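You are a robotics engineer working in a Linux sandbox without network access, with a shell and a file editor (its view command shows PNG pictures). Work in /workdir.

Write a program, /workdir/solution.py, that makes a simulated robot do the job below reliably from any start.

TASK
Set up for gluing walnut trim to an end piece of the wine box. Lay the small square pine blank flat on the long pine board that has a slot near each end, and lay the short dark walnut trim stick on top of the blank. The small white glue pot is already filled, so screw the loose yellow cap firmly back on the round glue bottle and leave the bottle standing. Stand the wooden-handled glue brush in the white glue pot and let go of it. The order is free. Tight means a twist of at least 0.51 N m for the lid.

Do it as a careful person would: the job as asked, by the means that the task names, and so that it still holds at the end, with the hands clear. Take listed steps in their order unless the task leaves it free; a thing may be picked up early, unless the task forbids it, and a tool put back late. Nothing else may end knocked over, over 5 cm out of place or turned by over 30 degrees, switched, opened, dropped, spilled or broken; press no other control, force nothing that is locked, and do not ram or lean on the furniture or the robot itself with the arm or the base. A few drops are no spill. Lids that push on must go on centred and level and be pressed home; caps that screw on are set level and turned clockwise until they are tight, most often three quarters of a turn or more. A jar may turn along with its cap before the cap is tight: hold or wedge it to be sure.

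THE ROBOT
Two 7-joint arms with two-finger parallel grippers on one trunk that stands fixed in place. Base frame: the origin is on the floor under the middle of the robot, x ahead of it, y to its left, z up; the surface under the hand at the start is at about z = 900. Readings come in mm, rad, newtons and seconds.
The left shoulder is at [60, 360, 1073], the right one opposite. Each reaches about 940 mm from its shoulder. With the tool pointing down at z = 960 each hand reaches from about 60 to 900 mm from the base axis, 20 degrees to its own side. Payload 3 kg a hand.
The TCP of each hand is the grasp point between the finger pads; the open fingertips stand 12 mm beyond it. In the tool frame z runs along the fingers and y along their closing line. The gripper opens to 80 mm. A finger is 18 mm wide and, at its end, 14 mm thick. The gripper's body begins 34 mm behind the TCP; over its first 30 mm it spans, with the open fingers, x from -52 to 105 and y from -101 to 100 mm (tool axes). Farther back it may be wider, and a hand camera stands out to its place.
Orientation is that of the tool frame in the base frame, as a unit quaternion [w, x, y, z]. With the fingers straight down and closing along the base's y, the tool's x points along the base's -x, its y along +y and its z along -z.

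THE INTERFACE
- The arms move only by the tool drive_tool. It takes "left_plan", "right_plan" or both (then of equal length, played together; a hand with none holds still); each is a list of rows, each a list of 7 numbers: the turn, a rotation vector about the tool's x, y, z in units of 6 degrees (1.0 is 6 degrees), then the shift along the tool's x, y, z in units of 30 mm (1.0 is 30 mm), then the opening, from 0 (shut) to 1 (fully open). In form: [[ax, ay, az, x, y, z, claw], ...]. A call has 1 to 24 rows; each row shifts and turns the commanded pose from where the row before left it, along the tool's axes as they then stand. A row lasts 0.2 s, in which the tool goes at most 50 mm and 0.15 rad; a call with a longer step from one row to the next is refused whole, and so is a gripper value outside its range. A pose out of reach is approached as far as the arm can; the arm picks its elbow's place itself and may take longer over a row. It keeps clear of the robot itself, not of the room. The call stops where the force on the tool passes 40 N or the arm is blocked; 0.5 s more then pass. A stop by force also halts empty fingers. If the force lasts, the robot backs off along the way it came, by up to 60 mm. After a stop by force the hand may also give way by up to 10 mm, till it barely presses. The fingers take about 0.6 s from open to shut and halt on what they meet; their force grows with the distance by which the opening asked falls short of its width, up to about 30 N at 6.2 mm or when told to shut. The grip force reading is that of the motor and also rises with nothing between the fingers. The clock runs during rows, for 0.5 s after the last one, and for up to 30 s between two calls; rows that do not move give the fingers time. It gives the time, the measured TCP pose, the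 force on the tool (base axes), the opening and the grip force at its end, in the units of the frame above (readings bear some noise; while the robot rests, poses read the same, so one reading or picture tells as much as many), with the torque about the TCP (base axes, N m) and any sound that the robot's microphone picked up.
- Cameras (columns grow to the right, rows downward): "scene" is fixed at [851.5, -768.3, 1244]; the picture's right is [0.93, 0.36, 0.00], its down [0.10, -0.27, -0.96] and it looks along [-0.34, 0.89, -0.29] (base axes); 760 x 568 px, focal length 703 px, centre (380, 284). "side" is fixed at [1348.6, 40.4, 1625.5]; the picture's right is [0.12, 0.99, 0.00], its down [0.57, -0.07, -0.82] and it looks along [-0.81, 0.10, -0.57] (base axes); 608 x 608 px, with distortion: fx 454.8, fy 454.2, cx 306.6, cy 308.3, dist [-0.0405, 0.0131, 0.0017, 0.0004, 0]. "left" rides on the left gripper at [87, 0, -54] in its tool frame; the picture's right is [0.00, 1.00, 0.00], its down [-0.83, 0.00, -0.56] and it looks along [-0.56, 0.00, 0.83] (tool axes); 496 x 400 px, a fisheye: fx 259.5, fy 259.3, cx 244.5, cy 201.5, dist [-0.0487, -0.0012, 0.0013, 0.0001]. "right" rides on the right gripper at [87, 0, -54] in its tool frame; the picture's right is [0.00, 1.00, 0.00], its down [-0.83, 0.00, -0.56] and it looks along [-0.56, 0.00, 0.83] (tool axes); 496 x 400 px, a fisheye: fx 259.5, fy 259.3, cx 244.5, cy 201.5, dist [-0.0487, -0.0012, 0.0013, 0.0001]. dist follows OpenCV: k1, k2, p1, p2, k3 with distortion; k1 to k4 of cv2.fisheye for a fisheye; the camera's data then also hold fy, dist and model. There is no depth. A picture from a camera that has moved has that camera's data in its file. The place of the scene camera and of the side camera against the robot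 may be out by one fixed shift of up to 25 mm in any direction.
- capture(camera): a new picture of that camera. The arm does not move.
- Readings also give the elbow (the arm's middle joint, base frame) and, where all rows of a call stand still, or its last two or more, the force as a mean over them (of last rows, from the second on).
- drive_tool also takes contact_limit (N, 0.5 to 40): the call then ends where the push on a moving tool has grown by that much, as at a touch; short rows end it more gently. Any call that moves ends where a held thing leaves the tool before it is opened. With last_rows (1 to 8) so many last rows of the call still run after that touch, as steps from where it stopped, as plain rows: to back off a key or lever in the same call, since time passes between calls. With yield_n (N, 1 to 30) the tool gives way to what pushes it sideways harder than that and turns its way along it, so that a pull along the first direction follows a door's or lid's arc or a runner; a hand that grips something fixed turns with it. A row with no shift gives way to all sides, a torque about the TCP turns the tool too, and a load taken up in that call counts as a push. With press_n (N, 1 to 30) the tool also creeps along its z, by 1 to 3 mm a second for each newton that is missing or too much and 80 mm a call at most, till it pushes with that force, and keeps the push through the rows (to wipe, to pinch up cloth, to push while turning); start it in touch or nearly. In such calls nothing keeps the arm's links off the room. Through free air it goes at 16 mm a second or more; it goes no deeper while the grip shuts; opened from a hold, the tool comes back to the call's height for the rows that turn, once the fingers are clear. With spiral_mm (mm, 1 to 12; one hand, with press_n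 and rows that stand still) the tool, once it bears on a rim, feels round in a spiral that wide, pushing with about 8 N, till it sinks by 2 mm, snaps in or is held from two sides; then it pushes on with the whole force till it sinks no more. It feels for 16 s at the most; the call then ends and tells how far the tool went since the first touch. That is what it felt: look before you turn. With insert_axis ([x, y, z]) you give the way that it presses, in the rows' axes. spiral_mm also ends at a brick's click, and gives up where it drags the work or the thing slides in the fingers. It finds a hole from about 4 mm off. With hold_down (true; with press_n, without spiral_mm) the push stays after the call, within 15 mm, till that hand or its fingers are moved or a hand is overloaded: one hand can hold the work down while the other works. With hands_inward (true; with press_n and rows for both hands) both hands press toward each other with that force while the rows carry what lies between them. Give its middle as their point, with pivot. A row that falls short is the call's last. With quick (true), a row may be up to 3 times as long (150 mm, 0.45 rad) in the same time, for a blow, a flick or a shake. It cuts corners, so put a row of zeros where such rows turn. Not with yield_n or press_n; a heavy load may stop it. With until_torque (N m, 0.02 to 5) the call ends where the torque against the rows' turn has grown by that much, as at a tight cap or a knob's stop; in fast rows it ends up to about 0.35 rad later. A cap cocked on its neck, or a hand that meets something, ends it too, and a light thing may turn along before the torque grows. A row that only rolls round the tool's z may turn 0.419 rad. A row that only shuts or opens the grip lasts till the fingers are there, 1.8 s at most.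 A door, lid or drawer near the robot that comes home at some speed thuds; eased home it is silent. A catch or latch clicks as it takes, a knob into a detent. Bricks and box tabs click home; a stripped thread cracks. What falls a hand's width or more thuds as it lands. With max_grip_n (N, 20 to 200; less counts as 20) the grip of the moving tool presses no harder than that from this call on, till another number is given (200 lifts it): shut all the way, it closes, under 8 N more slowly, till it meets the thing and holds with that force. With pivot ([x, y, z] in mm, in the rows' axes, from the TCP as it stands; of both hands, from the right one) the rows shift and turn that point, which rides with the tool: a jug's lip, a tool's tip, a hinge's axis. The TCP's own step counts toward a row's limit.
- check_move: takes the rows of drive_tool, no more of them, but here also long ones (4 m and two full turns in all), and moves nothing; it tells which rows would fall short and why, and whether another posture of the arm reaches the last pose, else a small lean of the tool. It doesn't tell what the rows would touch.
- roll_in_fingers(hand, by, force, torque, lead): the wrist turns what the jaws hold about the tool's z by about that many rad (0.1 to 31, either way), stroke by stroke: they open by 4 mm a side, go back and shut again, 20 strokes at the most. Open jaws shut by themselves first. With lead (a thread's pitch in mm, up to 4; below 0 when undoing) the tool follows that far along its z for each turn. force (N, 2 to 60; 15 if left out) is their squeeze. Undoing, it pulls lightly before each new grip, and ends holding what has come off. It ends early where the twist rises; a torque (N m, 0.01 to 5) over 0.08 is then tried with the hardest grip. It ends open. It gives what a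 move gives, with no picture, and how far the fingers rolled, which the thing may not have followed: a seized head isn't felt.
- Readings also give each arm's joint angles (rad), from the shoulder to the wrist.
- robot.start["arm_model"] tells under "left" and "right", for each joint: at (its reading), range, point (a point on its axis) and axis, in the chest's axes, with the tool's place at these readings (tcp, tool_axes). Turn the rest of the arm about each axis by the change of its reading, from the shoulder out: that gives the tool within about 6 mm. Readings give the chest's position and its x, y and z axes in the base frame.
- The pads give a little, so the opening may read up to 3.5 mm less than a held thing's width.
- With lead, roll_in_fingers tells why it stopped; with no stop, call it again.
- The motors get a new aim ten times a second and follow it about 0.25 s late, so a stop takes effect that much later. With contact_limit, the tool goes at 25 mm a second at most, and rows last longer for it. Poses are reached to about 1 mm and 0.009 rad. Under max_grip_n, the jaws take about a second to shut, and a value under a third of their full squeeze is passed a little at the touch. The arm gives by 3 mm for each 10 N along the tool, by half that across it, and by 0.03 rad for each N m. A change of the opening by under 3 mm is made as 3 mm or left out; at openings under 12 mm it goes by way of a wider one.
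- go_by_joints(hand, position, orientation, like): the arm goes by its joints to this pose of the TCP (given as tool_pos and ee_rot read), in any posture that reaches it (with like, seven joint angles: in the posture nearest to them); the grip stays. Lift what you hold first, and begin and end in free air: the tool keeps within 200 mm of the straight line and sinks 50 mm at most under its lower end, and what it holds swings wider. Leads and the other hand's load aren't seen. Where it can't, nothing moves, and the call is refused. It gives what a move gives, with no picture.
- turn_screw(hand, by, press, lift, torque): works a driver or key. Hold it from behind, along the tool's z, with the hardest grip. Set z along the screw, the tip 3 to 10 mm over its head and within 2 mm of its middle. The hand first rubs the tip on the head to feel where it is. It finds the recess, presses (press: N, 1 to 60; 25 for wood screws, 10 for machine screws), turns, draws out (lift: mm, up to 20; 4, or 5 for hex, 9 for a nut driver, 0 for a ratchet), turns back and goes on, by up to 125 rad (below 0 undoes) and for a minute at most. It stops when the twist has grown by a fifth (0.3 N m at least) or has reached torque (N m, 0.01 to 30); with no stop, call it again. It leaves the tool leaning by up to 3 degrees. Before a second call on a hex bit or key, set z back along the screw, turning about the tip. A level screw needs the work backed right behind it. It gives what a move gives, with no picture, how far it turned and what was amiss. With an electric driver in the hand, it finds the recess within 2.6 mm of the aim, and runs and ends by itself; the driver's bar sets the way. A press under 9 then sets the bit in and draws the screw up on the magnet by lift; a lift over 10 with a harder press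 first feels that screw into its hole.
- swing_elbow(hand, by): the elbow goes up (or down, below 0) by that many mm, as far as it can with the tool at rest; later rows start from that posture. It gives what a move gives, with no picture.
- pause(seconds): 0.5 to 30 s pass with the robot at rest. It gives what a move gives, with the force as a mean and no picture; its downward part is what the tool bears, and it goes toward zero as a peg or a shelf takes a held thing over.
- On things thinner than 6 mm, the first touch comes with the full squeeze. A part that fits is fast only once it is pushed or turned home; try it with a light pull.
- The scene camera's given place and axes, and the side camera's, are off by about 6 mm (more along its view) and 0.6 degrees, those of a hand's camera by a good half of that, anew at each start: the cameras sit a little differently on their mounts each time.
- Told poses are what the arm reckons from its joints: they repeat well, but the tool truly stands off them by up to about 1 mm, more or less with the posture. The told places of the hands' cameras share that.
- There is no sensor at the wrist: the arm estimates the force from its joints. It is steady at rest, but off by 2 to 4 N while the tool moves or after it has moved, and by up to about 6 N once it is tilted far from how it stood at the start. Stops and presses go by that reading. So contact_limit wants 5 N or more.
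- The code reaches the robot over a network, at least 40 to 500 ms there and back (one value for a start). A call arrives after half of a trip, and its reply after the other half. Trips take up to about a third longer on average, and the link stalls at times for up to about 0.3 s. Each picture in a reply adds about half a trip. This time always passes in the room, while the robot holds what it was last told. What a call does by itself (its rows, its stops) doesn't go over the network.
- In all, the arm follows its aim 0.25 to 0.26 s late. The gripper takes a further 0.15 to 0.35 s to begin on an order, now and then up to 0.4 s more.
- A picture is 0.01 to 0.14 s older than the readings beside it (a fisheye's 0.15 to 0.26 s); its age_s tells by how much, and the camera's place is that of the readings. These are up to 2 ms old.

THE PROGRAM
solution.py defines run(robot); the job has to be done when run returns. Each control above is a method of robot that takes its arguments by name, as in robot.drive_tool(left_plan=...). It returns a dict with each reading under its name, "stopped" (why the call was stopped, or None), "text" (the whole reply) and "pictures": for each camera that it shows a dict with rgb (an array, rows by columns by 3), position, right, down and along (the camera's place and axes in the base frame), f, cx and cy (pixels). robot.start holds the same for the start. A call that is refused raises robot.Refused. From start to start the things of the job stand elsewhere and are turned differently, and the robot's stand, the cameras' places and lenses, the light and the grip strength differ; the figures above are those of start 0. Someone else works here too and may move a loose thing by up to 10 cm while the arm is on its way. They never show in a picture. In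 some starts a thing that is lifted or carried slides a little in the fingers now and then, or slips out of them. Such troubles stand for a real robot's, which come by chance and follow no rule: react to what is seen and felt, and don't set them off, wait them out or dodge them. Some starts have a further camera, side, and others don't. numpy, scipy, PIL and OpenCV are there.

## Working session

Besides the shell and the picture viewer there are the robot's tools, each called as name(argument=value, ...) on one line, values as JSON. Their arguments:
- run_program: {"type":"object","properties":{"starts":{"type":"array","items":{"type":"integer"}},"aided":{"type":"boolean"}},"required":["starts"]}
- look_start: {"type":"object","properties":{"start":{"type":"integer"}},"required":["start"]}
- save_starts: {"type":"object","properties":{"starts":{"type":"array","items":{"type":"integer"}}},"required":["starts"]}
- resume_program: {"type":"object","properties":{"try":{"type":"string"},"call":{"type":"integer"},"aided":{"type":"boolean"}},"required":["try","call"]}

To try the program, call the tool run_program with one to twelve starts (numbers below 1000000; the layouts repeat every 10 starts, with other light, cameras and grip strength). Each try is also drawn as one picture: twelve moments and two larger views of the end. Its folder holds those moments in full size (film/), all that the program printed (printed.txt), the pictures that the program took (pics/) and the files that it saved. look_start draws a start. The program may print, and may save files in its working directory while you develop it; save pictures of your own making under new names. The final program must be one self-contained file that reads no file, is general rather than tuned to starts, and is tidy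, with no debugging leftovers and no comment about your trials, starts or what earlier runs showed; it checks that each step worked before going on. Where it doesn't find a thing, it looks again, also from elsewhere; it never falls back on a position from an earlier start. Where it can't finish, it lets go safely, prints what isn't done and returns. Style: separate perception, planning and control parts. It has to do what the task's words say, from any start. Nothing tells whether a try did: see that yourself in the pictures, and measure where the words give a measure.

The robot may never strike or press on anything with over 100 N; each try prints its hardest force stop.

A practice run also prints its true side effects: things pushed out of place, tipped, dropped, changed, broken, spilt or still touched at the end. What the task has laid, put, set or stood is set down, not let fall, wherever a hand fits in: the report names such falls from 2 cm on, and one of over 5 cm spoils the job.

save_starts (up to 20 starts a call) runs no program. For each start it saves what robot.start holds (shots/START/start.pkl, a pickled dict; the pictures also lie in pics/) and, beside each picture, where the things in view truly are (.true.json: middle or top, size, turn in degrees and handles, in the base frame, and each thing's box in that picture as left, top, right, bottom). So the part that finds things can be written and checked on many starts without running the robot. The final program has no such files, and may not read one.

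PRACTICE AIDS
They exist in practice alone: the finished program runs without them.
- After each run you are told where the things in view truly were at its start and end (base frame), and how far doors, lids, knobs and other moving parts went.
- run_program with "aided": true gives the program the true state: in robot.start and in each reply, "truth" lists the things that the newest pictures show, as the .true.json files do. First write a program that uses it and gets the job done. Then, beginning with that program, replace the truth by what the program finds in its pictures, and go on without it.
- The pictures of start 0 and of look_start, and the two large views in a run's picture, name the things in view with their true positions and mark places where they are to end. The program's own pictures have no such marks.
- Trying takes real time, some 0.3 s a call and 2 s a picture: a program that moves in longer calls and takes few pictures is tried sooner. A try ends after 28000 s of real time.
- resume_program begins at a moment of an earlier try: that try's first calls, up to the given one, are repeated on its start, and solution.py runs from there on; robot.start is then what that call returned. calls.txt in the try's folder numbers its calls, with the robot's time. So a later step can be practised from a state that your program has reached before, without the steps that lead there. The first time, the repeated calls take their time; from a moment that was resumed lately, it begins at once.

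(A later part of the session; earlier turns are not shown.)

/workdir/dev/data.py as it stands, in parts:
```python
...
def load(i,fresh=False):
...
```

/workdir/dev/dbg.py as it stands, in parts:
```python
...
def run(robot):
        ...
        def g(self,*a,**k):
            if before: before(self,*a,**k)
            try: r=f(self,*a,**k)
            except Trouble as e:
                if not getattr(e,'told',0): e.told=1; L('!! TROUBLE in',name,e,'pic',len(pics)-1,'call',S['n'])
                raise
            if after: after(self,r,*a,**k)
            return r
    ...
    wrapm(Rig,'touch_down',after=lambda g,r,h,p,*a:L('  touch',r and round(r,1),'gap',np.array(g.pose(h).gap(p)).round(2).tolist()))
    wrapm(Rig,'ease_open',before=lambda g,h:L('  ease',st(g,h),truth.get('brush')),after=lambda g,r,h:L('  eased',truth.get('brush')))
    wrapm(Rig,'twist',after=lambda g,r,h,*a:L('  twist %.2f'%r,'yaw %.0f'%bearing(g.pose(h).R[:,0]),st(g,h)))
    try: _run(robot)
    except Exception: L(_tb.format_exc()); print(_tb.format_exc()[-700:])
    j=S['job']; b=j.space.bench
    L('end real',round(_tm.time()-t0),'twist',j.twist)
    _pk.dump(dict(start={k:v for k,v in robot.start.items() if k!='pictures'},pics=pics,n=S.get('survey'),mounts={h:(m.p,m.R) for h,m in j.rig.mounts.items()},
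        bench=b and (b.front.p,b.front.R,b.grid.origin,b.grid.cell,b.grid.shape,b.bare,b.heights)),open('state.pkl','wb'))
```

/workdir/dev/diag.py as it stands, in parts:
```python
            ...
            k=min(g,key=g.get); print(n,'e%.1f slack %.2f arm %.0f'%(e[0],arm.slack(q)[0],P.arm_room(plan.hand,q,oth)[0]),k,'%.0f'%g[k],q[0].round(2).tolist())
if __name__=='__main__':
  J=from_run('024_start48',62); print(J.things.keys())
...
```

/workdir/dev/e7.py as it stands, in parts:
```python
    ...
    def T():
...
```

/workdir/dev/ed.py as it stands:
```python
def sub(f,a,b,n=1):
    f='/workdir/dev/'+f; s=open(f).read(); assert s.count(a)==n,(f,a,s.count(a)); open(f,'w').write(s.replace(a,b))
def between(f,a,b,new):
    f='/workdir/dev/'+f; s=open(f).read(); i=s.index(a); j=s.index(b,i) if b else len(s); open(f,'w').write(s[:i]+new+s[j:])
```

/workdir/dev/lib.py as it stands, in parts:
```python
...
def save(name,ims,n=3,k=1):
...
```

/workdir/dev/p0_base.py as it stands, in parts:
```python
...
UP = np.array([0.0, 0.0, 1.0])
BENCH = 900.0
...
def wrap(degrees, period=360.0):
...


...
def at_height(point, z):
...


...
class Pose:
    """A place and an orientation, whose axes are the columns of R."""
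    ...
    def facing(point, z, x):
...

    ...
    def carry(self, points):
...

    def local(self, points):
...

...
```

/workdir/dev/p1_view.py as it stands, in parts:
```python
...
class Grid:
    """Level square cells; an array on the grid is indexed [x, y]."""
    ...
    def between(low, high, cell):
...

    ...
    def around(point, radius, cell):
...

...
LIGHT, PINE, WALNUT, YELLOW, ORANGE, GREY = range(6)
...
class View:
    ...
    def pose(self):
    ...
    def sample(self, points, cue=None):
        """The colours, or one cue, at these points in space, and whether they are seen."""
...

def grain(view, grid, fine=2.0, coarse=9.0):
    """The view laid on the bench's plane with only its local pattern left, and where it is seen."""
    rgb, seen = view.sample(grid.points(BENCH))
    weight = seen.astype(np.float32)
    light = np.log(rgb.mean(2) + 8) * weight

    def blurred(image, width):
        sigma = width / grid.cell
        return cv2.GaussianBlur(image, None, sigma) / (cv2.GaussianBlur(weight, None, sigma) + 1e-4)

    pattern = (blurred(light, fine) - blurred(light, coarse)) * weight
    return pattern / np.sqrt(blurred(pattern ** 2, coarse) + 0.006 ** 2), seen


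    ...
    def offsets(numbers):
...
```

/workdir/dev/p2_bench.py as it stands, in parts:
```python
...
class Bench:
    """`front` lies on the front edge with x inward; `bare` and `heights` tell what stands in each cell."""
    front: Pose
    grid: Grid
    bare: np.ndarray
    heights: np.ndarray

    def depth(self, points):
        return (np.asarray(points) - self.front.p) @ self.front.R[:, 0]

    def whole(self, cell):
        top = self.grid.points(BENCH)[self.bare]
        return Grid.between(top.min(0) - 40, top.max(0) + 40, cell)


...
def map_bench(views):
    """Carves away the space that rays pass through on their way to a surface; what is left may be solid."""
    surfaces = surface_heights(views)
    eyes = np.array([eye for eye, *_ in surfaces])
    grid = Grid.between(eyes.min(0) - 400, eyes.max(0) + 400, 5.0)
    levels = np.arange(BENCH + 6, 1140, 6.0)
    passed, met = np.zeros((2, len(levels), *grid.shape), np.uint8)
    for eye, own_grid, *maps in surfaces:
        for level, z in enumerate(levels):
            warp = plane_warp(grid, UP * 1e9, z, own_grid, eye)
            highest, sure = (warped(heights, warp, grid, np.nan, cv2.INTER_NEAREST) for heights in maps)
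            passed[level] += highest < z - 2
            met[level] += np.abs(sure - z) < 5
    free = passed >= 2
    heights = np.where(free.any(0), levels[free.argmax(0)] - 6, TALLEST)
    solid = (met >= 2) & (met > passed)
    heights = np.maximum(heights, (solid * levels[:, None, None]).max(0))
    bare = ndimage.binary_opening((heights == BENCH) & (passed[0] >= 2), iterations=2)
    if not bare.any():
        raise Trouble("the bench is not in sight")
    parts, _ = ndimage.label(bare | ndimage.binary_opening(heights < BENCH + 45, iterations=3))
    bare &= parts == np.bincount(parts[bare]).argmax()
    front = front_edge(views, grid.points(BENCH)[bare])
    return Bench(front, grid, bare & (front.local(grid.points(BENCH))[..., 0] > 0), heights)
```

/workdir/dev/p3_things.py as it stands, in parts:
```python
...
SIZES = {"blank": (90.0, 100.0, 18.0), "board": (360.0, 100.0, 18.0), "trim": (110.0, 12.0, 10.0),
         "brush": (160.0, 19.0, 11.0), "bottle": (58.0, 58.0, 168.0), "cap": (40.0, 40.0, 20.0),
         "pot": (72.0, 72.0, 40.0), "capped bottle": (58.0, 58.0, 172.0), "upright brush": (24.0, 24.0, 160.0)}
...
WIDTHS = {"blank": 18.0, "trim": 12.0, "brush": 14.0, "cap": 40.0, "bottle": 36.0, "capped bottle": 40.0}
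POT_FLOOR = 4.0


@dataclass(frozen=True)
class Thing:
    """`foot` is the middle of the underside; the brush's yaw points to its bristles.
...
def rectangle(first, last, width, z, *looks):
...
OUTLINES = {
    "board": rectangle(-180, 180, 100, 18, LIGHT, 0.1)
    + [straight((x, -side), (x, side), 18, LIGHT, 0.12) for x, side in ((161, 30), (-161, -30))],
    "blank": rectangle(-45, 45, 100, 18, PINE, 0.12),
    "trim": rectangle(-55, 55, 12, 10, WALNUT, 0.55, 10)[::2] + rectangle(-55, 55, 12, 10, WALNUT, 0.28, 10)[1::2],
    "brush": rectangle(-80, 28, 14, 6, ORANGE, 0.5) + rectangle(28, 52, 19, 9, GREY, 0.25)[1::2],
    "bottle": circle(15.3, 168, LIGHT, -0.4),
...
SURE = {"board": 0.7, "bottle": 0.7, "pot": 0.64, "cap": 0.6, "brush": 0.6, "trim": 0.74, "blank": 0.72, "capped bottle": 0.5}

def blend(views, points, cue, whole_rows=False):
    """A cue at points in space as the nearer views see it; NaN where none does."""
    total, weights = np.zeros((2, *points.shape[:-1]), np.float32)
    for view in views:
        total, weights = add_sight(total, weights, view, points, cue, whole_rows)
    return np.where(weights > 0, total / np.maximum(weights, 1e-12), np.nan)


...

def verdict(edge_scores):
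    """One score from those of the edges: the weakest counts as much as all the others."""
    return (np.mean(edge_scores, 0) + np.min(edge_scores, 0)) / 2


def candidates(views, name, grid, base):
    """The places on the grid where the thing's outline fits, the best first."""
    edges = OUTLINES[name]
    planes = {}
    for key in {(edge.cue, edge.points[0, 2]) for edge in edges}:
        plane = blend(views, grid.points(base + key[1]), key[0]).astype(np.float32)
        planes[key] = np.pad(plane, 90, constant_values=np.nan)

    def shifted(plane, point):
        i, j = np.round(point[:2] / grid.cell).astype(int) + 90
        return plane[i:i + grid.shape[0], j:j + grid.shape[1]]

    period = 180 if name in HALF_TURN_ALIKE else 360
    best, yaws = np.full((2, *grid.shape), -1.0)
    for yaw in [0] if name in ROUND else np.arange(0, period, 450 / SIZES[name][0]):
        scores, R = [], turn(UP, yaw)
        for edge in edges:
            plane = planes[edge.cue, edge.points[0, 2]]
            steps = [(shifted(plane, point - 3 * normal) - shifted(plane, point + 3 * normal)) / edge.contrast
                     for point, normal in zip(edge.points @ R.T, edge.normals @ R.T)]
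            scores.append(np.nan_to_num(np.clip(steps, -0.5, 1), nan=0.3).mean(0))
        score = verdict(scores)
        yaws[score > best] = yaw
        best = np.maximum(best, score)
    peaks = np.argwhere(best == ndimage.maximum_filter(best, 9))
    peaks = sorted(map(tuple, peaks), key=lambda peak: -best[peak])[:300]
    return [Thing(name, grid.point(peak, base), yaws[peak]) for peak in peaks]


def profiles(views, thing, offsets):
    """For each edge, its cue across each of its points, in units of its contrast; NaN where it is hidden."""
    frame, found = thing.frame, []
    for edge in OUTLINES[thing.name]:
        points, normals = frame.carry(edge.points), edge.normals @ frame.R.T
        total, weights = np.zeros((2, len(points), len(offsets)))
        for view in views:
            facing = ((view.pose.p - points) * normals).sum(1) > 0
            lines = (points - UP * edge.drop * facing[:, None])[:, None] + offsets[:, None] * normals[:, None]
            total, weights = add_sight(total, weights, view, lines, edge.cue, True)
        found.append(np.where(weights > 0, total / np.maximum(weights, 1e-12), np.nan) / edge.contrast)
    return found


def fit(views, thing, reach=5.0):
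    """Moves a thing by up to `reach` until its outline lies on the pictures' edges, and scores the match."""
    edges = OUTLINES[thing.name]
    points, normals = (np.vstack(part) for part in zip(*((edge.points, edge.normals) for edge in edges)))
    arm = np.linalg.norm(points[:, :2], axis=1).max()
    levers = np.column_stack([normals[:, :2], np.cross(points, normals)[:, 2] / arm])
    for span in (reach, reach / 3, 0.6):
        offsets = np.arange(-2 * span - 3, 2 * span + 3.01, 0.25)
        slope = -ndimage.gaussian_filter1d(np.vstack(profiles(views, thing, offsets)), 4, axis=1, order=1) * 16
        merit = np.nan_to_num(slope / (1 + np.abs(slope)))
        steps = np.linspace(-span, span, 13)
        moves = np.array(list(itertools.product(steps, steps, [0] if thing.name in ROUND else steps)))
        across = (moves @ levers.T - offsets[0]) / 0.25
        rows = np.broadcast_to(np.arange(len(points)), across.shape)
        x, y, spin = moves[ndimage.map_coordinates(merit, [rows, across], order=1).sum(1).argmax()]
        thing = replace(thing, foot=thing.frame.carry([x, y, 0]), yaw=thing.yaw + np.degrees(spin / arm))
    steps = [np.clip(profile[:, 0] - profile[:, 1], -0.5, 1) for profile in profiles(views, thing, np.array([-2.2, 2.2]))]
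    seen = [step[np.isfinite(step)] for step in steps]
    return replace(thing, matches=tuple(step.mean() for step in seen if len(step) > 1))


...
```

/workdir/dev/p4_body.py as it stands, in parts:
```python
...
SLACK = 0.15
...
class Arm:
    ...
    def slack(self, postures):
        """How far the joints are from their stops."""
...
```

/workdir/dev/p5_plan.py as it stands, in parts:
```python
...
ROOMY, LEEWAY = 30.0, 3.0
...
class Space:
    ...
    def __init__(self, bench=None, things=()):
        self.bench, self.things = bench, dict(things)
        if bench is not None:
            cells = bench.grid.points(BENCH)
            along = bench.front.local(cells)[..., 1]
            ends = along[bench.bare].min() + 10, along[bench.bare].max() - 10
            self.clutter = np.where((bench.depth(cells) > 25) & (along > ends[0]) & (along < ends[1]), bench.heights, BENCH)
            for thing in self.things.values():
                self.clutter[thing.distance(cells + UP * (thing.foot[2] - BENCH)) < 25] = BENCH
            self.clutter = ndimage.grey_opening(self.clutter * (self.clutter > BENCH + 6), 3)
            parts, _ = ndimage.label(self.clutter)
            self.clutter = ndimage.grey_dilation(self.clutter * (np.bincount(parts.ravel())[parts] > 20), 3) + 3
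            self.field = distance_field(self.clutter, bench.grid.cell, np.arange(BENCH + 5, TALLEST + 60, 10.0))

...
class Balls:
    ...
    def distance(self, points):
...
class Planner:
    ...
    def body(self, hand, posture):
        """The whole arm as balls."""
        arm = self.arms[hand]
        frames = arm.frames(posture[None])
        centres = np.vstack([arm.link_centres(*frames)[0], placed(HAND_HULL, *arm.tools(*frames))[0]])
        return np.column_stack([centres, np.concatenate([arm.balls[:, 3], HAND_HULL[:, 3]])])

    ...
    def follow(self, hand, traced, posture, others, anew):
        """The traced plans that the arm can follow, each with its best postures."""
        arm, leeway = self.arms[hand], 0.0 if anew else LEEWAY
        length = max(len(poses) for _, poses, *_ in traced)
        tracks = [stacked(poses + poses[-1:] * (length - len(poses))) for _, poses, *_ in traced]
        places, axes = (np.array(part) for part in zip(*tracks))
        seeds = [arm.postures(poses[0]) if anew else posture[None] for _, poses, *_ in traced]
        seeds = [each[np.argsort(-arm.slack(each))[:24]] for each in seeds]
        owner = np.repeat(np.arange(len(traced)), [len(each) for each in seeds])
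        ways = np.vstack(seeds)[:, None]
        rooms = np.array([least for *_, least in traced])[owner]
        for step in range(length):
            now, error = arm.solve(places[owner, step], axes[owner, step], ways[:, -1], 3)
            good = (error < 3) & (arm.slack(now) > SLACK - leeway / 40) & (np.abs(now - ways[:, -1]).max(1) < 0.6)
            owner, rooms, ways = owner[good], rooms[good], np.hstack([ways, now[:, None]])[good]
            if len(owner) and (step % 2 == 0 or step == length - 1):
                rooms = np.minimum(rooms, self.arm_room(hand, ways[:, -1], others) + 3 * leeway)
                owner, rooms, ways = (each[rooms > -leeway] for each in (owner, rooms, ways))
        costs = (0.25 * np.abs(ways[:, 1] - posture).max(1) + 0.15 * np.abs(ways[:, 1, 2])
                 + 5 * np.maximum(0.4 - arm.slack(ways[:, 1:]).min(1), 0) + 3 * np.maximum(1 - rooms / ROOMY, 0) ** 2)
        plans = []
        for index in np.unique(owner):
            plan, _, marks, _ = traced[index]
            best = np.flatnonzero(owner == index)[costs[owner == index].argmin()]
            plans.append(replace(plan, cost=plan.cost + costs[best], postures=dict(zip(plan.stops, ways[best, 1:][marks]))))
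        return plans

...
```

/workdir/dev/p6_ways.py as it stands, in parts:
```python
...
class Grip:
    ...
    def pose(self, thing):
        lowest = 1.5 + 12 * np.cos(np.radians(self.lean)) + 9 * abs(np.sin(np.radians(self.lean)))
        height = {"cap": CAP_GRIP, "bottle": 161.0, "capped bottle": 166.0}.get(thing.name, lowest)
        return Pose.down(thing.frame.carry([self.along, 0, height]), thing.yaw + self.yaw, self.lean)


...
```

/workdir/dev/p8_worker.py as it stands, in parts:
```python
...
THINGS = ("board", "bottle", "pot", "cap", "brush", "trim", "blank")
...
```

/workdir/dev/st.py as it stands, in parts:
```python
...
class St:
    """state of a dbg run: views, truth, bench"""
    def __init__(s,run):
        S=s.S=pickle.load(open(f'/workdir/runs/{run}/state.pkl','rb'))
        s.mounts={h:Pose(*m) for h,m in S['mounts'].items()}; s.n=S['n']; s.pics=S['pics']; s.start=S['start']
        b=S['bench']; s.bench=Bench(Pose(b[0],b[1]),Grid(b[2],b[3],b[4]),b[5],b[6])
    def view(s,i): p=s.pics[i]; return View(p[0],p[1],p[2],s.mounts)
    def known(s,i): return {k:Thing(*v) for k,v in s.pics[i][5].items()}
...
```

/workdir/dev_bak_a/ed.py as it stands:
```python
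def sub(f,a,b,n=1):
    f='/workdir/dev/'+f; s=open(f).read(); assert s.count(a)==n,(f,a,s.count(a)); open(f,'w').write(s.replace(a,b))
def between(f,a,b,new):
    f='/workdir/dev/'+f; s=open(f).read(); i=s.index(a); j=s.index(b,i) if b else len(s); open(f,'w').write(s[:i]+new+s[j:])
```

```bash
cd /workdir/dev; cp -r /workdir/dev /workdir/dev_bak_b; cat > /tmp/e.py <<'EOF'
import sys; sys.path.insert(0,'/workdir/dev')
from ed import *
# --- blend moves to the camera part
between('p3_things.py','def blend(','def verdict(','')
sub('p1_view.py','def grain(view','''def nearness(view, points):
    """How much a view counts at these points: the more, the nearer and steeper it looks at them."""
    rays = view.pose.p - points
    return (rays[..., 2] * 200 / (rays ** 2).sum(-1)) ** 3


def weighted_mean(sights):
    """Of (values, weights) pairs; NaN where all weights are zero."""
    total = weights = 0.0
    for values, weight in sights:
        total, weights = total + weight * values, weights + weight
    return np.where(weights > 0, total / np.maximum(weights, 1e-12), np.nan)


def blend(views, points, cue):
    """A cue at points in space as the nearer views see it; NaN where none does."""
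    def sight(view):
        values, seen = view.sample(points, cue)
        return values, seen * nearness(view, points)

    return weighted_mean(map(sight, views)).astype(np.float32)


def grain(view''')
sub('p3_things.py','key[0]).astype(np.float32)','key[0])')
between('p3_things.py','def profiles(','def fit(','''def profiles(views, thing, offsets):
    """For each edge, its cue across each of its points, in units of its contrast; NaN where it is hidden."""
    frame = thing.frame

    def sight(view, edge):
        points, normals = frame.carry(edge.points), edge.normals @ frame.R.T
        rays = view.pose.p - points
        slant = (rays * normals).sum(1) / rays[:, 2]
        lines = (points - UP * edge.drop * (slant > 0)[:, None])[:, None] + offsets[:, None] * normals[:, None]
        values, seen = view.sample(lines, edge.cue)
        favour = np.where((slant > -0.15) & (slant < 0.65), 1.0, FAVOUR)
        return values / edge.contrast, (seen.all(1) * nearness(view, points) * favour)[:, None]

    return [weighted_mean(sight(view, edge) for view in views) for edge in OUTLINES[thing.name]]


''')
sub('p3_things.py','POT_FLOOR = 4.0\n','POT_FLOOR = 4.0\nFAVOUR = 0.1\n')
sub('p3_things.py','''    return replace(thing, matches=tuple(step.mean() for step in seen if len(step) > 1))''',
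'''    return replace(thing, matches=tuple(each.mean() for each, step in zip(seen, steps) if len(each) > 0.3 * len(step) and len(each) > 1))''')
sub('p3_things.py','''rectangle(-80, 28, 14, 6, ORANGE, 0.5) + rectangle(28, 52, 19, 9, GREY, 0.25)[1::2],''',
'''rectangle(-80, 28, 14, 6, ORANGE, 0.5)[::2] + rectangle(-80, 28, 14, 10, ORANGE, 0.5)[1::2]
    + rectangle(29, 52, 19, 11.5, GREY, 0.25)[1::2],''')
# --- ghosts
sub('p2_bench.py','''    """`front` lies on the front edge with x inward; `bare` and `heights` tell what stands in each cell."""''',
'''    """`front` lies on the front edge with x inward; `bare` and `heights` tell what stands in each cell,
    and `plain` whether it looks as even as bare wood."""''')
sub('p2_bench.py','''    heights: np.ndarray

    def depth''','''    heights: np.ndarray
    plain: np.ndarray

    def depth''')
sub('p2_bench.py','''    return Bench(front, grid, bare & (front.local(grid.points(BENCH))[..., 0] > 0), heights)''',
'''    plain = ndimage.morphological_gradient(np.nan_to_num(blend(views, grid.points(BENCH), LIGHT), nan=-9), 3) < 0.22
    return Bench(front, grid, bare & (front.local(grid.points(BENCH))[..., 0] > 0), heights, plain)''')
sub('p5_plan.py','''            parts, _ = ndimage.label(self.clutter)
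            self.clutter = ndimage.grey_dilation(self.clutter * (np.bincount(parts.ravel())[parts] > 20), 3) + 3
''','''            parts, count = ndimage.label(self.clutter)
            sizes, marks = (np.bincount(each, minlength=count + 1)[parts] for each in (parts.ravel(), parts[~bench.plain]))
            self.clutter = ndimage.grey_dilation(self.clutter * (sizes > np.where(marks, 20, 400)), 3) + 3
''')
# --- under way
sub('p5_plan.py','''        arm, leeway = self.arms[hand], 0.0 if anew else LEEWAY
''','''        arm = self.arms[hand]
        leeway, rounds, miss, jump = (0.0, 3, 3, 0.6) if anew else (LEEWAY, 6, 10, 1.3)
''')
sub('p5_plan.py','''ways[:, -1], 3)
            good = (error < 3) & (arm.slack(now) > SLACK - leeway / 40) & (np.abs(now - ways[:, -1]).max(1) < 0.6)''',
'''ways[:, -1], rounds)
            good = (error < miss) & (arm.slack(now) > SLACK - leeway / 40) & (np.abs(now - ways[:, -1]).max(1) < jump)''')
sub('p5_plan.py','''        costs = (0.25 * np.abs(ways[:, 1] - posture).max(1) + 0.15 * np.abs(ways[:, 1, 2])
                 + 5 * np.maximum(0.4 - arm.slack(ways[:, 1:]).min(1), 0) + 3 * np.maximum(1 - rooms / ROOMY, 0) ** 2)''',
'''        whirl = np.abs(np.diff(ways, axis=1)).max((1, 2), initial=0.3) - 0.3
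        costs = (0.25 * np.abs(ways[:, 1] - posture).max(1) + 0.15 * np.abs(ways[:, 1, 2]) + 4 * whirl
                 + 5 * np.maximum(0.4 - arm.slack(ways[:, 1:]).min(1), 0) + 3 * np.maximum(1 - rooms / ROOMY, 0) ** 2)''')
sub('st.py','''s.bench=Bench(Pose(b[0],b[1]),Grid(b[2],b[3],b[4]),b[5],b[6])''','''s._b=b; s.run=run; s._bench=None
    @property
    def bench(s):
        if s._bench is None:
            b=s._b; g=Grid(b[2],b[3],b[4]); f=f'/workdir/runs/{s.run}/plain.npy'
            if len(b)>7: plain=b[7]
            elif os.path.exists(f): plain=np.load(f)
            else:
                plain=ndimage.morphological_gradient(np.nan_to_num(blend([s.view(i) for i in range(s.n) if s.pics[i][1]['position'][2]>1290][:40],g.points(BENCH),LIGHT),nan=-9),3)<0.22; np.save(f,plain)
            s._bench=Bench(Pose(b[0],b[1]),g,b[5],b[6],plain)
        return s._bench''')
sub('dbg.py','b.bare,b.heights)','b.bare,b.heights,b.plain)')
EOF
python3 /tmp/e.py; rm -f /tmp/bench*.pkl; cat data.py | head -40; cat e7.py | head -50
```

```text
from lib import *
NAMES=dict(blank='square pine blank',board='slotted pine board',trim='short walnut trim',bottle='round glue bottle',cap='lid',brush='glue brush',pot='glue pot')
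RUNS=sorted(glob.glob('/workdir/runs/01[01]_start*/survey.pkl'))
def truths(truth):
    return {k:Thing(k,np.array(truth[v]['centre'])-UP*SIZES[k][2]/2+UP*(0.5 if k=='brush' else 0),truth[v]['yaw']) for k,v in NAMES.items() if v in truth}
def load(i,fresh=False):
    st,pics,n=pickle.load(open(RUNS[i],'rb'))
    M={h:Pose(np.zeros(3),np.eye(3)) for h in HANDS}
    V=[View(h,p,w,M) for h,p,w,t in pics]
    f=f'/tmp/cal{i}.pkl'
    if fresh or not os.path.exists(f):
        calibrate(V[:n],M); calibrate(V[:n],M); pickle.dump({h:(m.p,m.R) for h,m in M.items()},open(f,'wb'))
    M.update({h:Pose(*v) for h,v in pickle.load(open(f,'rb')).items()})
    return st,V[:n],V[n:],truths(pics[-1][3])
def bench_of(i,V,fresh=False):
    f=f'/tmp/bench{i}.pkl'
    if fresh or not os.path.exists(f): pickle.dump(map_bench(V),open(f,'wb'))
    return pickle.load(open(f,'rb'))
def col(h):
    c=cv2.applyColorMap(np.uint8(np.clip(np.sqrt(np.maximum(np.nan_to_num(h)-895,0)/330)*255,0,255)),cv2.COLORMAP_TURBO); return c[...,::-1]
def run(robot):
    np.set_printoptions(precision=1,suppress=True,linewidth=170)
    g=Rig(robot); h='right'
    def T():
        t=[x for x in g.readings.get('truth') or [] if x['name']=='square pine blank']
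        return t and (np.array(t[0]['centre']),t[0]['yaw'],t[0]['tilt'])
    R0=g.pose(h).R
    out=[]
    for n,(force,pace,opening,lean,yaw) in enumerate([(15,9,44,0,0),(20,9,44,0,0),(15,3,44,0,0),(15,15,44,0,0),(12,9,44,15,0),(12,9,44,-15,0),(12,9,10,0,0),(12,9,44,0,-60),(15,9,44,0,-60),(15,9,44,0,0),(20,9,44,0,0),(10,9,44,25,0)]):
      s=f'F{force} pace{pace} op{opening} lean{lean} yaw{yaw}: '
      for to,sw in (([485,30],-25),([505,-55],25)):
        g.move(h,g.pose(h).raised(25),STEADY,14); g.jaws(h,opening); c,y0,_=T()
        P=Pose(at_height(c,935),turn(UP,yaw+(0 if sw<0 else -25))@R0@turn([0,1,0],lean)); P=P.shifted(at_height(-P.R[:,2]*12,0)); g.move(h,P.raised(15),STEADY,2); g.move(h,P,SLOW,1.5)
        g.press(h,force); P=g.pose(h); goal=Pose(at_height(to,P.p[2]),P.swung(UP,sw).R)
        st=g.drive(h,P.line_to(goal,pace,pace/3)+[goal]*2,press_n=force); Q=g.pose(h); c1,y1,_=T()
        s+=f"{'STOP '+st[11:17] if st else 'ok'} hand {np.linalg.norm(Q.p-P.p):.0f} lag {(Q.p-P.p-c1+c)[:2]} {wrap(bearing(Q.R[:,1])-bearing(P.R[:,1])-y1+y0):.0f} | "
      out.append(s)
    g.move(h,g.pose(h).raised(60),SLOW,12); print('\n'.join(out))
```

```bash
cd /workdir/dev; cat > ev.py <<'EOF'
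"""scores of true outlines in all post-survey pictures"""
import sys
from st import *
import st as _st
def flat(t): return t['tilt']<1.5
def tthing(T,k):
    t=T[k]; c=np.array(t['centre'],float); name=k
    if k=='bottle' and 'cap' in T and np.linalg.norm(np.array(T['cap']['centre'])[:2]-c[:2])<5 and T['cap']['centre'][2]<1068: name='capped bottle'
    z=c[2]-SIZES[k][2]/2
    lv=min((900,918,936),key=lambda l:abs(l-z))
    if abs(lv-z)>1.5 or not flat(t): return None
    return Thing(name,at_height(c,lv),t['yaw'])
def rows(run):
    s=St(run); out=[]
    if not s.n: return out
    V={}
    for i in range(s.n,len(s.pics)):
        v=V[i]=s.view(i); T=s.pics[i][3]; K=s.known(i)
        for k in THINGS:
            if k not in T or k not in K: continue
            t=tthing(T,k)
            if t is None: continue
            if k=='brush':
                if K[k].name!='brush': continue
                t=replace(t,yaw=t.yaw+(180 if abs(wrap(t.yaw-K[k].yaw))>90 else 0))
            ray=t.top-v.pose.p
            if np.linalg.norm(ray[:2])>min(-2.2*ray[2],400): continue
            f=fit([v],t); out.append(dict(run=run,i=i,k=t.name+('@' if t.foot[2]>901 else ''),n=1,w=s.pics[i][2],sighted=f.sighted,score=f.score,mean=np.mean(f.matches) if f.matches else np.nan,err=t.frame.local(f.foot)[:2],yaw=wrap(f.yaw-t.yaw),dist=np.linalg.norm(ray)))
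            if i-2 in V and all(s.pics[j][2]>78 and s.pics[j][1]['position'][2]>1190 and np.linalg.norm((t.foot-s.pics[j][1]['position'])[:2])<330 for j in (i-2,i-1,i)) and s.pics[i][4]-s.pics[i-2][4]<40 and all(k in s.pics[j][3] and np.allclose(s.pics[j][3][k]['centre'],T[k]['centre'],atol=.5) for j in (i-2,i-1)):
                f=fit([V[i-2],V[i-1],v],t); out.append(dict(run=run,i=i,k=t.name+('@' if t.foot[2]>901 else ''),n=3,w=80,sighted=f.sighted,score=f.score,mean=np.mean(f.matches) if f.matches else np.nan,err=t.frame.local(f.foot)[:2],yaw=wrap(f.yaw-t.yaw),dist=np.linalg.norm(ray)))
        V.pop(i-2,None)
    return out
def report(R):
    for n in (1,3):
        for k in sorted({r['k'] for r in R}):
            A=[r for r in R if r['k']==k and r['n']==n and r['sighted']>.65 and r['w']>55]
            if not A: continue
            sc=np.array([r['score'] for r in A]); m=np.array([r['mean'] for r in A]); ok=sc>=SURE[k.strip('@')]; e=np.array([r['err'] for r in A])[ok]
            print(n,f"{k:15s} N={len(A):4d} certain {ok.mean():.2f} score p2/10/50 {np.percentile(sc,[2,10,50]).round(2).tolist()} mean<.6 {(m<.6).mean():.3f} <.45 {(m<.45).mean():.3f} bias {e.mean(0).round(1)} p95 {np.percentile(np.abs(e),95,axis=0).round(1)}")
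if __name__=='__main__':
    if sys.argv[1]!='-':
        exec(sys.argv[1],_st.fit.__globals__)
    R=[]
    for run in sys.argv[2:] or sorted(os.path.basename(os.path.dirname(f)) for f in glob.glob('/workdir/runs/02[34]_*/state.pkl')):
        R+=rows(run)
    pickle.dump(R,open('/tmp/ev%d.pkl'%os.getpid(),'wb')); print(os.getpid()); report(R)
EOF
export OMP_NUM_THREADS=1; (time python3 ev.py - > /tmp/a.txt) & python3 ev.py "FAVOUR=1.0" > /tmp/b.txt; wait; cat /tmp/a.txt; grep '^3' /tmp/b.txt
```

```text
6756
1 blank           N= 431 certain 0.82 score p2/10/50 [0.16, 0.54, 0.99] mean<.6 0.060 <.45 0.021 bias [ 0. -0.] p95 [1.6 2.4]
1 blank@          N= 243 certain 0.33 score p2/10/50 [0.1, 0.35, 0.61] mean<.6 0.169 <.45 0.045 bias [-0.1 -0.1] p95 [1.5 1.4]
1 board           N= 691 certain 0.89 score p2/10/50 [0.45, 0.68, 0.91] mean<.6 0.004 <.45 0.000 bias [ 0.1 -0. ] p95 [2.  1.9]
1 bottle          N= 119 certain 0.95 score p2/10/50 [0.65, 0.86, 1.0] mean<.6 0.000 <.45 0.000 bias [-0.1  0.3] p95 [1.6 1.8]
1 brush           N= 339 certain 0.91 score p2/10/50 [0.33, 0.64, 0.96] mean<.6 0.018 <.45 0.012 bias [-0.   0.8] p95 [2.1 2.6]
1 cap             N= 192 certain 1.00 score p2/10/50 [1.0, 1.0, 1.0] mean<.6 0.000 <.45 0.000 bias [0.1 0. ] p95 [1.9 2.2]
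1 capped bottle   N= 441 certain 0.94 score p2/10/50 [0.4, 0.58, 1.0] mean<.6 0.000 <.45 0.000 bias [0.1 0.2] p95 [4.8 5.1]
1 pot             N= 573 certain 0.96 score p2/10/50 [0.6, 0.73, 0.87] mean<.6 0.003 <.45 0.000 bias [-0.3  0.7] p95 [3.6 3.4]
1 trim            N= 390 certain 0.96 score p2/10/50 [0.35, 0.94, 1.0] mean<.6 0.005 <.45 0.000 bias [0.2 0.2] p95 [1.9 2. ]
1 trim@           N= 178 certain 0.97 score p2/10/50 [0.57, 0.93, 1.0] mean<.6 0.000 <.45 0.000 bias [-0.1 -0.1] p95 [2.6 2. ]
3 blank           N= 140 certain 0.98 score p2/10/50 [0.72, 0.94, 1.0] mean<.6 0.000 <.45 0.000 bias [-0.2  0. ] p95 [1.5 1.2]
3 blank@          N=  93 certain 0.73 score p2/10/50 [0.28, 0.51, 0.87] mean<.6 0.011 <.45 0.000 bias [-0.1 -0.2] p95 [1.4 1.6]
3 board           N= 221 certain 1.00 score p2/10/50 [0.8, 0.84, 0.97] mean<.6 0.000 <.45 0.000 bias [0.1 0.1] p95 [1.5 1.8]
3 bottle          N=  42 certain 1.00 score p2/10/50 [0.88, 0.9, 1.0] mean<.6 0.000 <.45 0.000 bias [-0.   0.5] p95 [1.2 1.3]
3 brush           N=  97 certain 1.00 score p2/10/50 [0.87, 0.95, 1.0] mean<.6 0.000 <.45 0.000 bias [0.  0.4] p95 [1.7 1.1]
3 cap             N=  57 certain 1.00 score p2/10/50 [1.0, 1.0, 1.0] mean<.6 0.000 <.45 0.000 bias [ 0.3 -0.2] p95 [2.2 1.5]
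3 capped bottle   N= 232 certain 1.00 score p2/10/50 [0.8, 0.89, 1.0] mean<.6 0.000 <.45 0.000 bias [ 0. -0.] p95 [2.3 2.2]
3 pot             N= 236 certain 0.94 score p2/10/50 [0.5, 0.72, 0.92] mean<.6 0.017 <.45 0.004 bias [0.  0.5] p95 [1.9 1.8]
3 trim            N= 120 certain 0.96 score p2/10/50 [0.38, 0.95, 1.0] mean<.6 0.000 <.45 0.000 bias [0.  0.2] p95 [1.3 1.2]
3 trim@           N=  71 certain 0.99 score p2/10/50 [0.9, 0.96, 1.0] mean<.6 0.000 <.45 0.000 bias [-0.2  0.1] p95 [1.2 1.5]
3 blank           N= 140 certain 0.99 score p2/10/50 [0.91, 0.98, 1.0] mean<.6 0.000 <.45 0.000 bias [ 0.1 -0. ] p95 [0.8 1.1]
3 blank@          N=  93 certain 0.85 score p2/10/50 [0.35, 0.62, 0.91] mean<.6 0.022 <.45 0.000 bias [-0.  -0.2] p95 [1.2 1.3]
3 board           N= 221 certain 1.00 score p2/10/50 [0.79, 0.84, 0.98] mean<.6 0.000 <.45 0.000 bias [0.1 0.1] p95 [1.4 1.7]
3 bottle          N=  42 certain 1.00 score p2/10/50 [0.88, 0.93, 1.0] mean<.6 0.000 <.45 0.000 bias [0.  0.5] p95 [1.3 1.1]
3 brush           N=  97 certain 1.00 score p2/10/50 [0.86, 0.95, 1.0] mean<.6 0.000 <.45 0.000 bias [0.  0.5] p95 [1.5 1.3]
3 cap             N=  57 certain 1.00 score p2/10/50 [1.0, 1.0, 1.0] mean<.6 0.000 <.45 0.000 bias [ 0.3 -0.1] p95 [2.  1.5]
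3 capped bottle   N= 232 certain 1.00 score p2/10/50 [0.79, 0.96, 1.0] mean<.6 0.000 <.45 0.000 bias [-0. -0.] p95 [2.4 2.2]
3 pot             N= 236 certain 1.00 score p2/10/50 [0.74, 0.84, 0.96] mean<.6 0.000 <.45 0.000 bias [0.  0.5] p95 [1.9 1.8]
3 trim            N= 120 certain 0.96 score p2/10/50 [0.38, 0.99, 1.0] mean<.6 0.000 <.45 0.000 bias [0.  0.2] p95 [1.3 1.2]
3 trim@           N=  71 certain 1.00 score p2/10/50 [0.97, 0.99, 1.0] mean<.6 0.000 <.45 0.000 bias [-0.3  0.2] p95 [1.  1.5]
real	1m19.859s
user	1m15.946s
sys	0m3.158s
```

```bash
cd /workdir/dev; cat > /tmp/e.py <<'EOF'
import sys; sys.path.insert(0,'/workdir/dev')
from ed import *
sub('p3_things.py','FAVOUR = 0.1\n','')
between('p3_things.py','''        rays = view.pose.p - points
        slant''','''    return [weighted_mean(sight(view, edge)''','''        facing = ((view.pose.p - points) * normals).sum(1) > 0
        lines = (points - UP * edge.drop * facing[:, None])[:, None] + offsets[:, None] * normals[:, None]
        values, seen = view.sample(lines, edge.cue)
        return values / edge.contrast, (seen.all(1) * nearness(view, points))[:, None]

''')
EOF
python3 /tmp/e.py; ls /tmp/ev*.pkl; cat > /tmp/t.py <<'EOF'
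import sys; sys.path.insert(0,'/workdir/dev')
from ev import *
f=[x for x in glob.glob('/tmp/ev*.pkl') if '6756' not in x][0]; os.system(f'cp {f} /tmp/R.pkl')
R=pickle.load(open('/tmp/R.pkl','rb'))
A=sorted([r for r in R if r['k']=='blank@' and r['n']==3 and r['sighted']>.65],key=lambda r:r['score'])
for r in A[:16]: print(r['run'],r['i'],round(r['score'],2),r['sighted'])
ims=[];done=set()
for r in A:
    if r['run'] in done: continue
    done.add(r['run']); s=St(r['run']); t=tthing(s.pics[r['i']][3],'blank')
    for j in range(r['i']-2,r['i']+1):
        v=s.view(j); pts=t.frame.carry(Grid.around([0,0],110,1.0).points(18)); rgb,seen=v.sample(pts); ims.append(np.clip((rgb-60)*1.4,0,255)*(.5+.5*seen[...,None]))
    if len(done)==8: break
save('/tmp/a.png',ims,6,1.1)
EOF
OMP_NUM_THREADS=1 python3 /tmp/t.py
```

```text
/tmp/ev6755.pkl
/tmp/ev6756.pkl
023_start38 63 0.21 1.0
023_start33 67 0.34 1.0
023_start33 61 0.35 1.0
023_start33 55 0.39 1.0
024_start44 110 0.55 1.0
024_start40 156 0.55 1.0
024_start44 88 0.57 1.0
023_start33 56 0.59 1.0
024_start43 56 0.62 1.0
024_start43 68 0.62 1.0
024_start43 62 0.63 1.0
023_start33 60 0.66 1.0
024_start44 105 0.7 1.0
023_start30 164 0.72 1.0
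024_start40 195 0.74 1.0
023_start30 141 0.74 1.0
```

View /tmp/a.png

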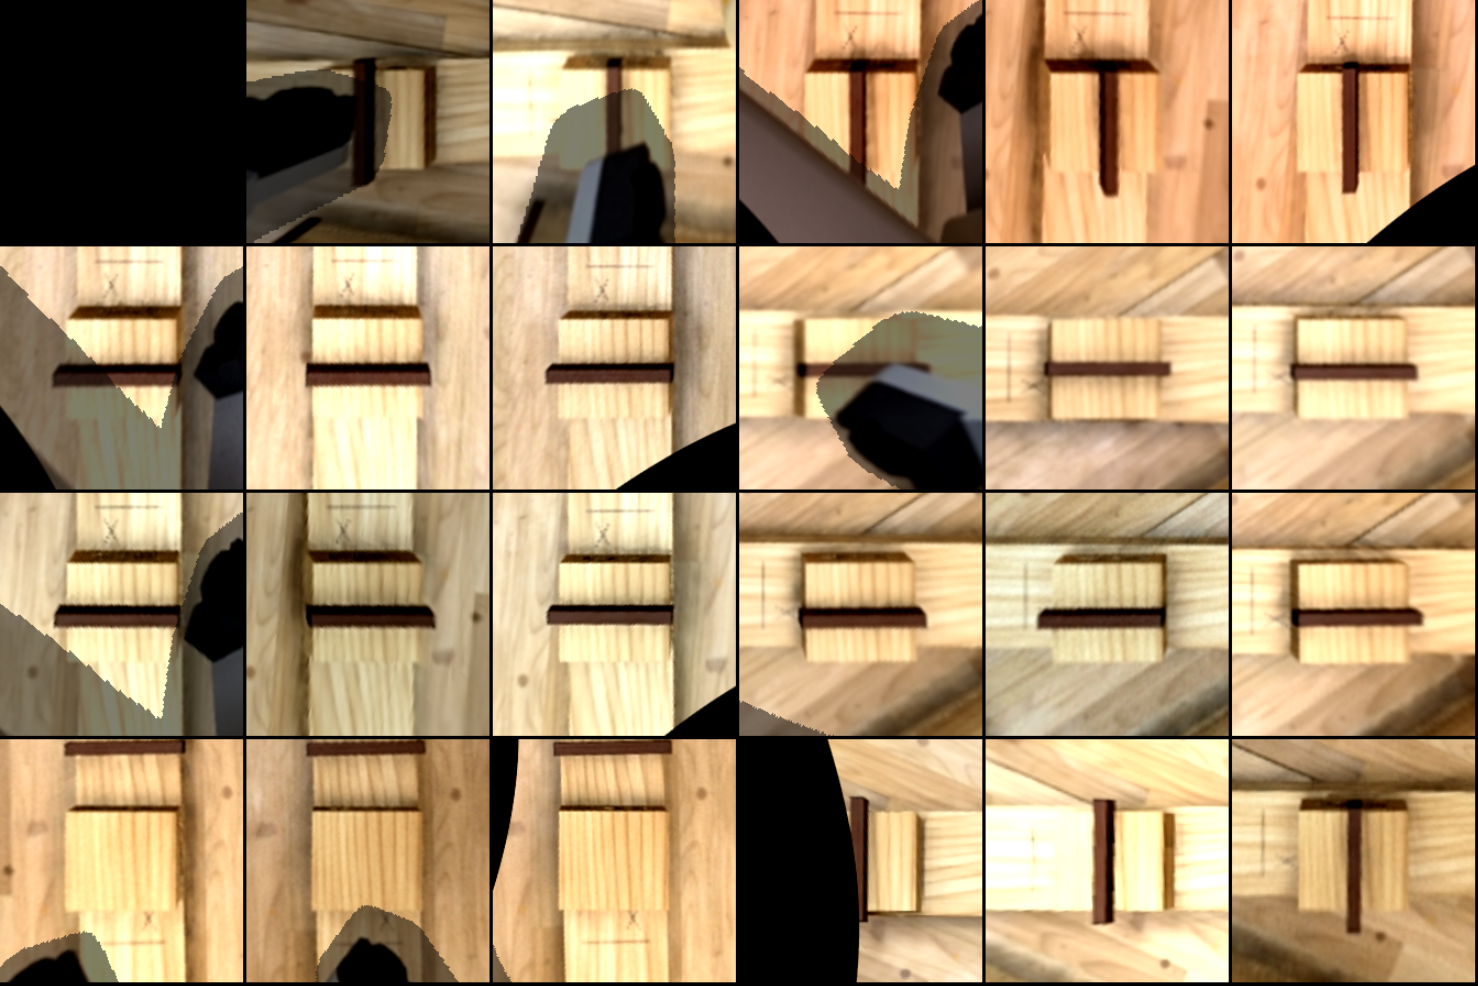

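```bash
cd /workdir/dev; cat > /tmp/t.py <<'EOF'
import sys; sys.path.insert(0,'/workdir/dev')
from ev import *
R=pickle.load(open('/tmp/R.pkl','rb'))
A=[r for r in R if r['k']=='blank@' and r['n']==3]
C={}; out=[]
for r in A:
    if r['run'] not in C: C={r['run']:St(r['run'])}
    s=C[r['run']]; t=tthing(s.pics[r['i']][3],'blank'); V=[s.view(j) for j in range(r['i']-2,r['i']+1)]
    aims=[v.pose.p+v.pose.R[:,2]*(925-v.pose.p[2])/v.pose.R[2,2] for v in V]
    if max(np.linalg.norm((a-t.foot)[:2]) for a in aims)>60 or np.ptp(aims,axis=0).max()>15: continue
    f=fit(V,t); b=tthing(s.pics[r['i']][3],'board')
    g=Grid.around(t.foot,200,2.5); cs=[fit(V,c) for c in itertools.islice((c for c in candidates(V,'blank',g,918) if np.linalg.norm(c.foot-t.foot)>12 and b.distance(at_height(c.foot,917))<0),6)]
    cs=[c for c in cs if c.sighted>.65 and np.linalg.norm(c.foot-t.foot)>8]; w=max(cs,key=lambda c:c.score) if cs else None
    print(r['run'],r['i'],round(f.score,2),np.round(f.matches,2).tolist(),'false',w and (round(w.score,2),t.frame.local(w.foot).round().tolist()),flush=True)
EOF
OMP_NUM_THREADS=1 python3 /tmp/t.py
```

```text
023_start30 141 0.74 [0.9, 1.0, 0.62, 0.93] false (0.39, [-4.0, -114.0, 0.0])
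023_start33 41 0.8 [0.98, 0.7, 1.0, 0.94] false (0.45, [104.0, -0.0, 0.0])
023_start33 48 0.85 [1.0, 0.79, 1.0, 0.86] false (0.6, [104.0, 0.0, 0.0])
023_start33 64 0.88 [1.0, 0.84, 1.0, 0.86] false (0.67, [104.0, -0.0, 0.0])
023_start35 48 0.99 [0.99, 1.0, 1.0, 1.0] false (0.65, [-3.0, 110.0, 0.0])
023_start35 55 0.94 [0.92, 1.0, 0.92, 1.0] false (0.67, [-2.0, 111.0, 0.0])
023_start38 54 0.93 [0.98, 0.94, 0.96, 0.92] false (0.56, [-4.0, 112.0, 0.0])
023_start39 83 1.0 [1.0, 1.0, 1.0, 1.0] false (0.56, [103.0, 0.0, 0.0])
023_start39 90 0.96 [0.96, 1.0, 0.94, 1.0] false (0.53, [109.0, 3.0, 0.0])
023_start39 106 0.97 [0.96, 1.0, 1.0, 0.99] false (0.5, [109.0, 4.0, 0.0])
024_start40 63 0.84 [0.95, 1.0, 0.76, 0.94] false (0.4, [2.0, -115.0, 0.0])
024_start43 49 0.98 [0.98, 1.0, 0.97, 1.0] false (0.57, [104.0, 3.0, 0.0])
024_start43 65 0.97 [1.0, 1.0, 0.96, 1.0] false (0.58, [104.0, 3.0, 0.0])
024_start44 73 0.98 [1.0, 1.0, 1.0, 0.97] false (0.35, [-50.0, 1.0, 0.0])
024_start46 52 0.93 [1.0, 0.94, 1.0, 0.89] false (0.47, [-105.0, -2.0, 0.0])
024_start46 73 0.91 [0.88, 0.94, 0.94, 0.97] false (0.48, [-105.0, -2.0, 0.0])
024_start47 69 0.91 [0.95, 0.89, 0.93, 0.99] false (0.48, [-1.0, -106.0, 0.0])
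```

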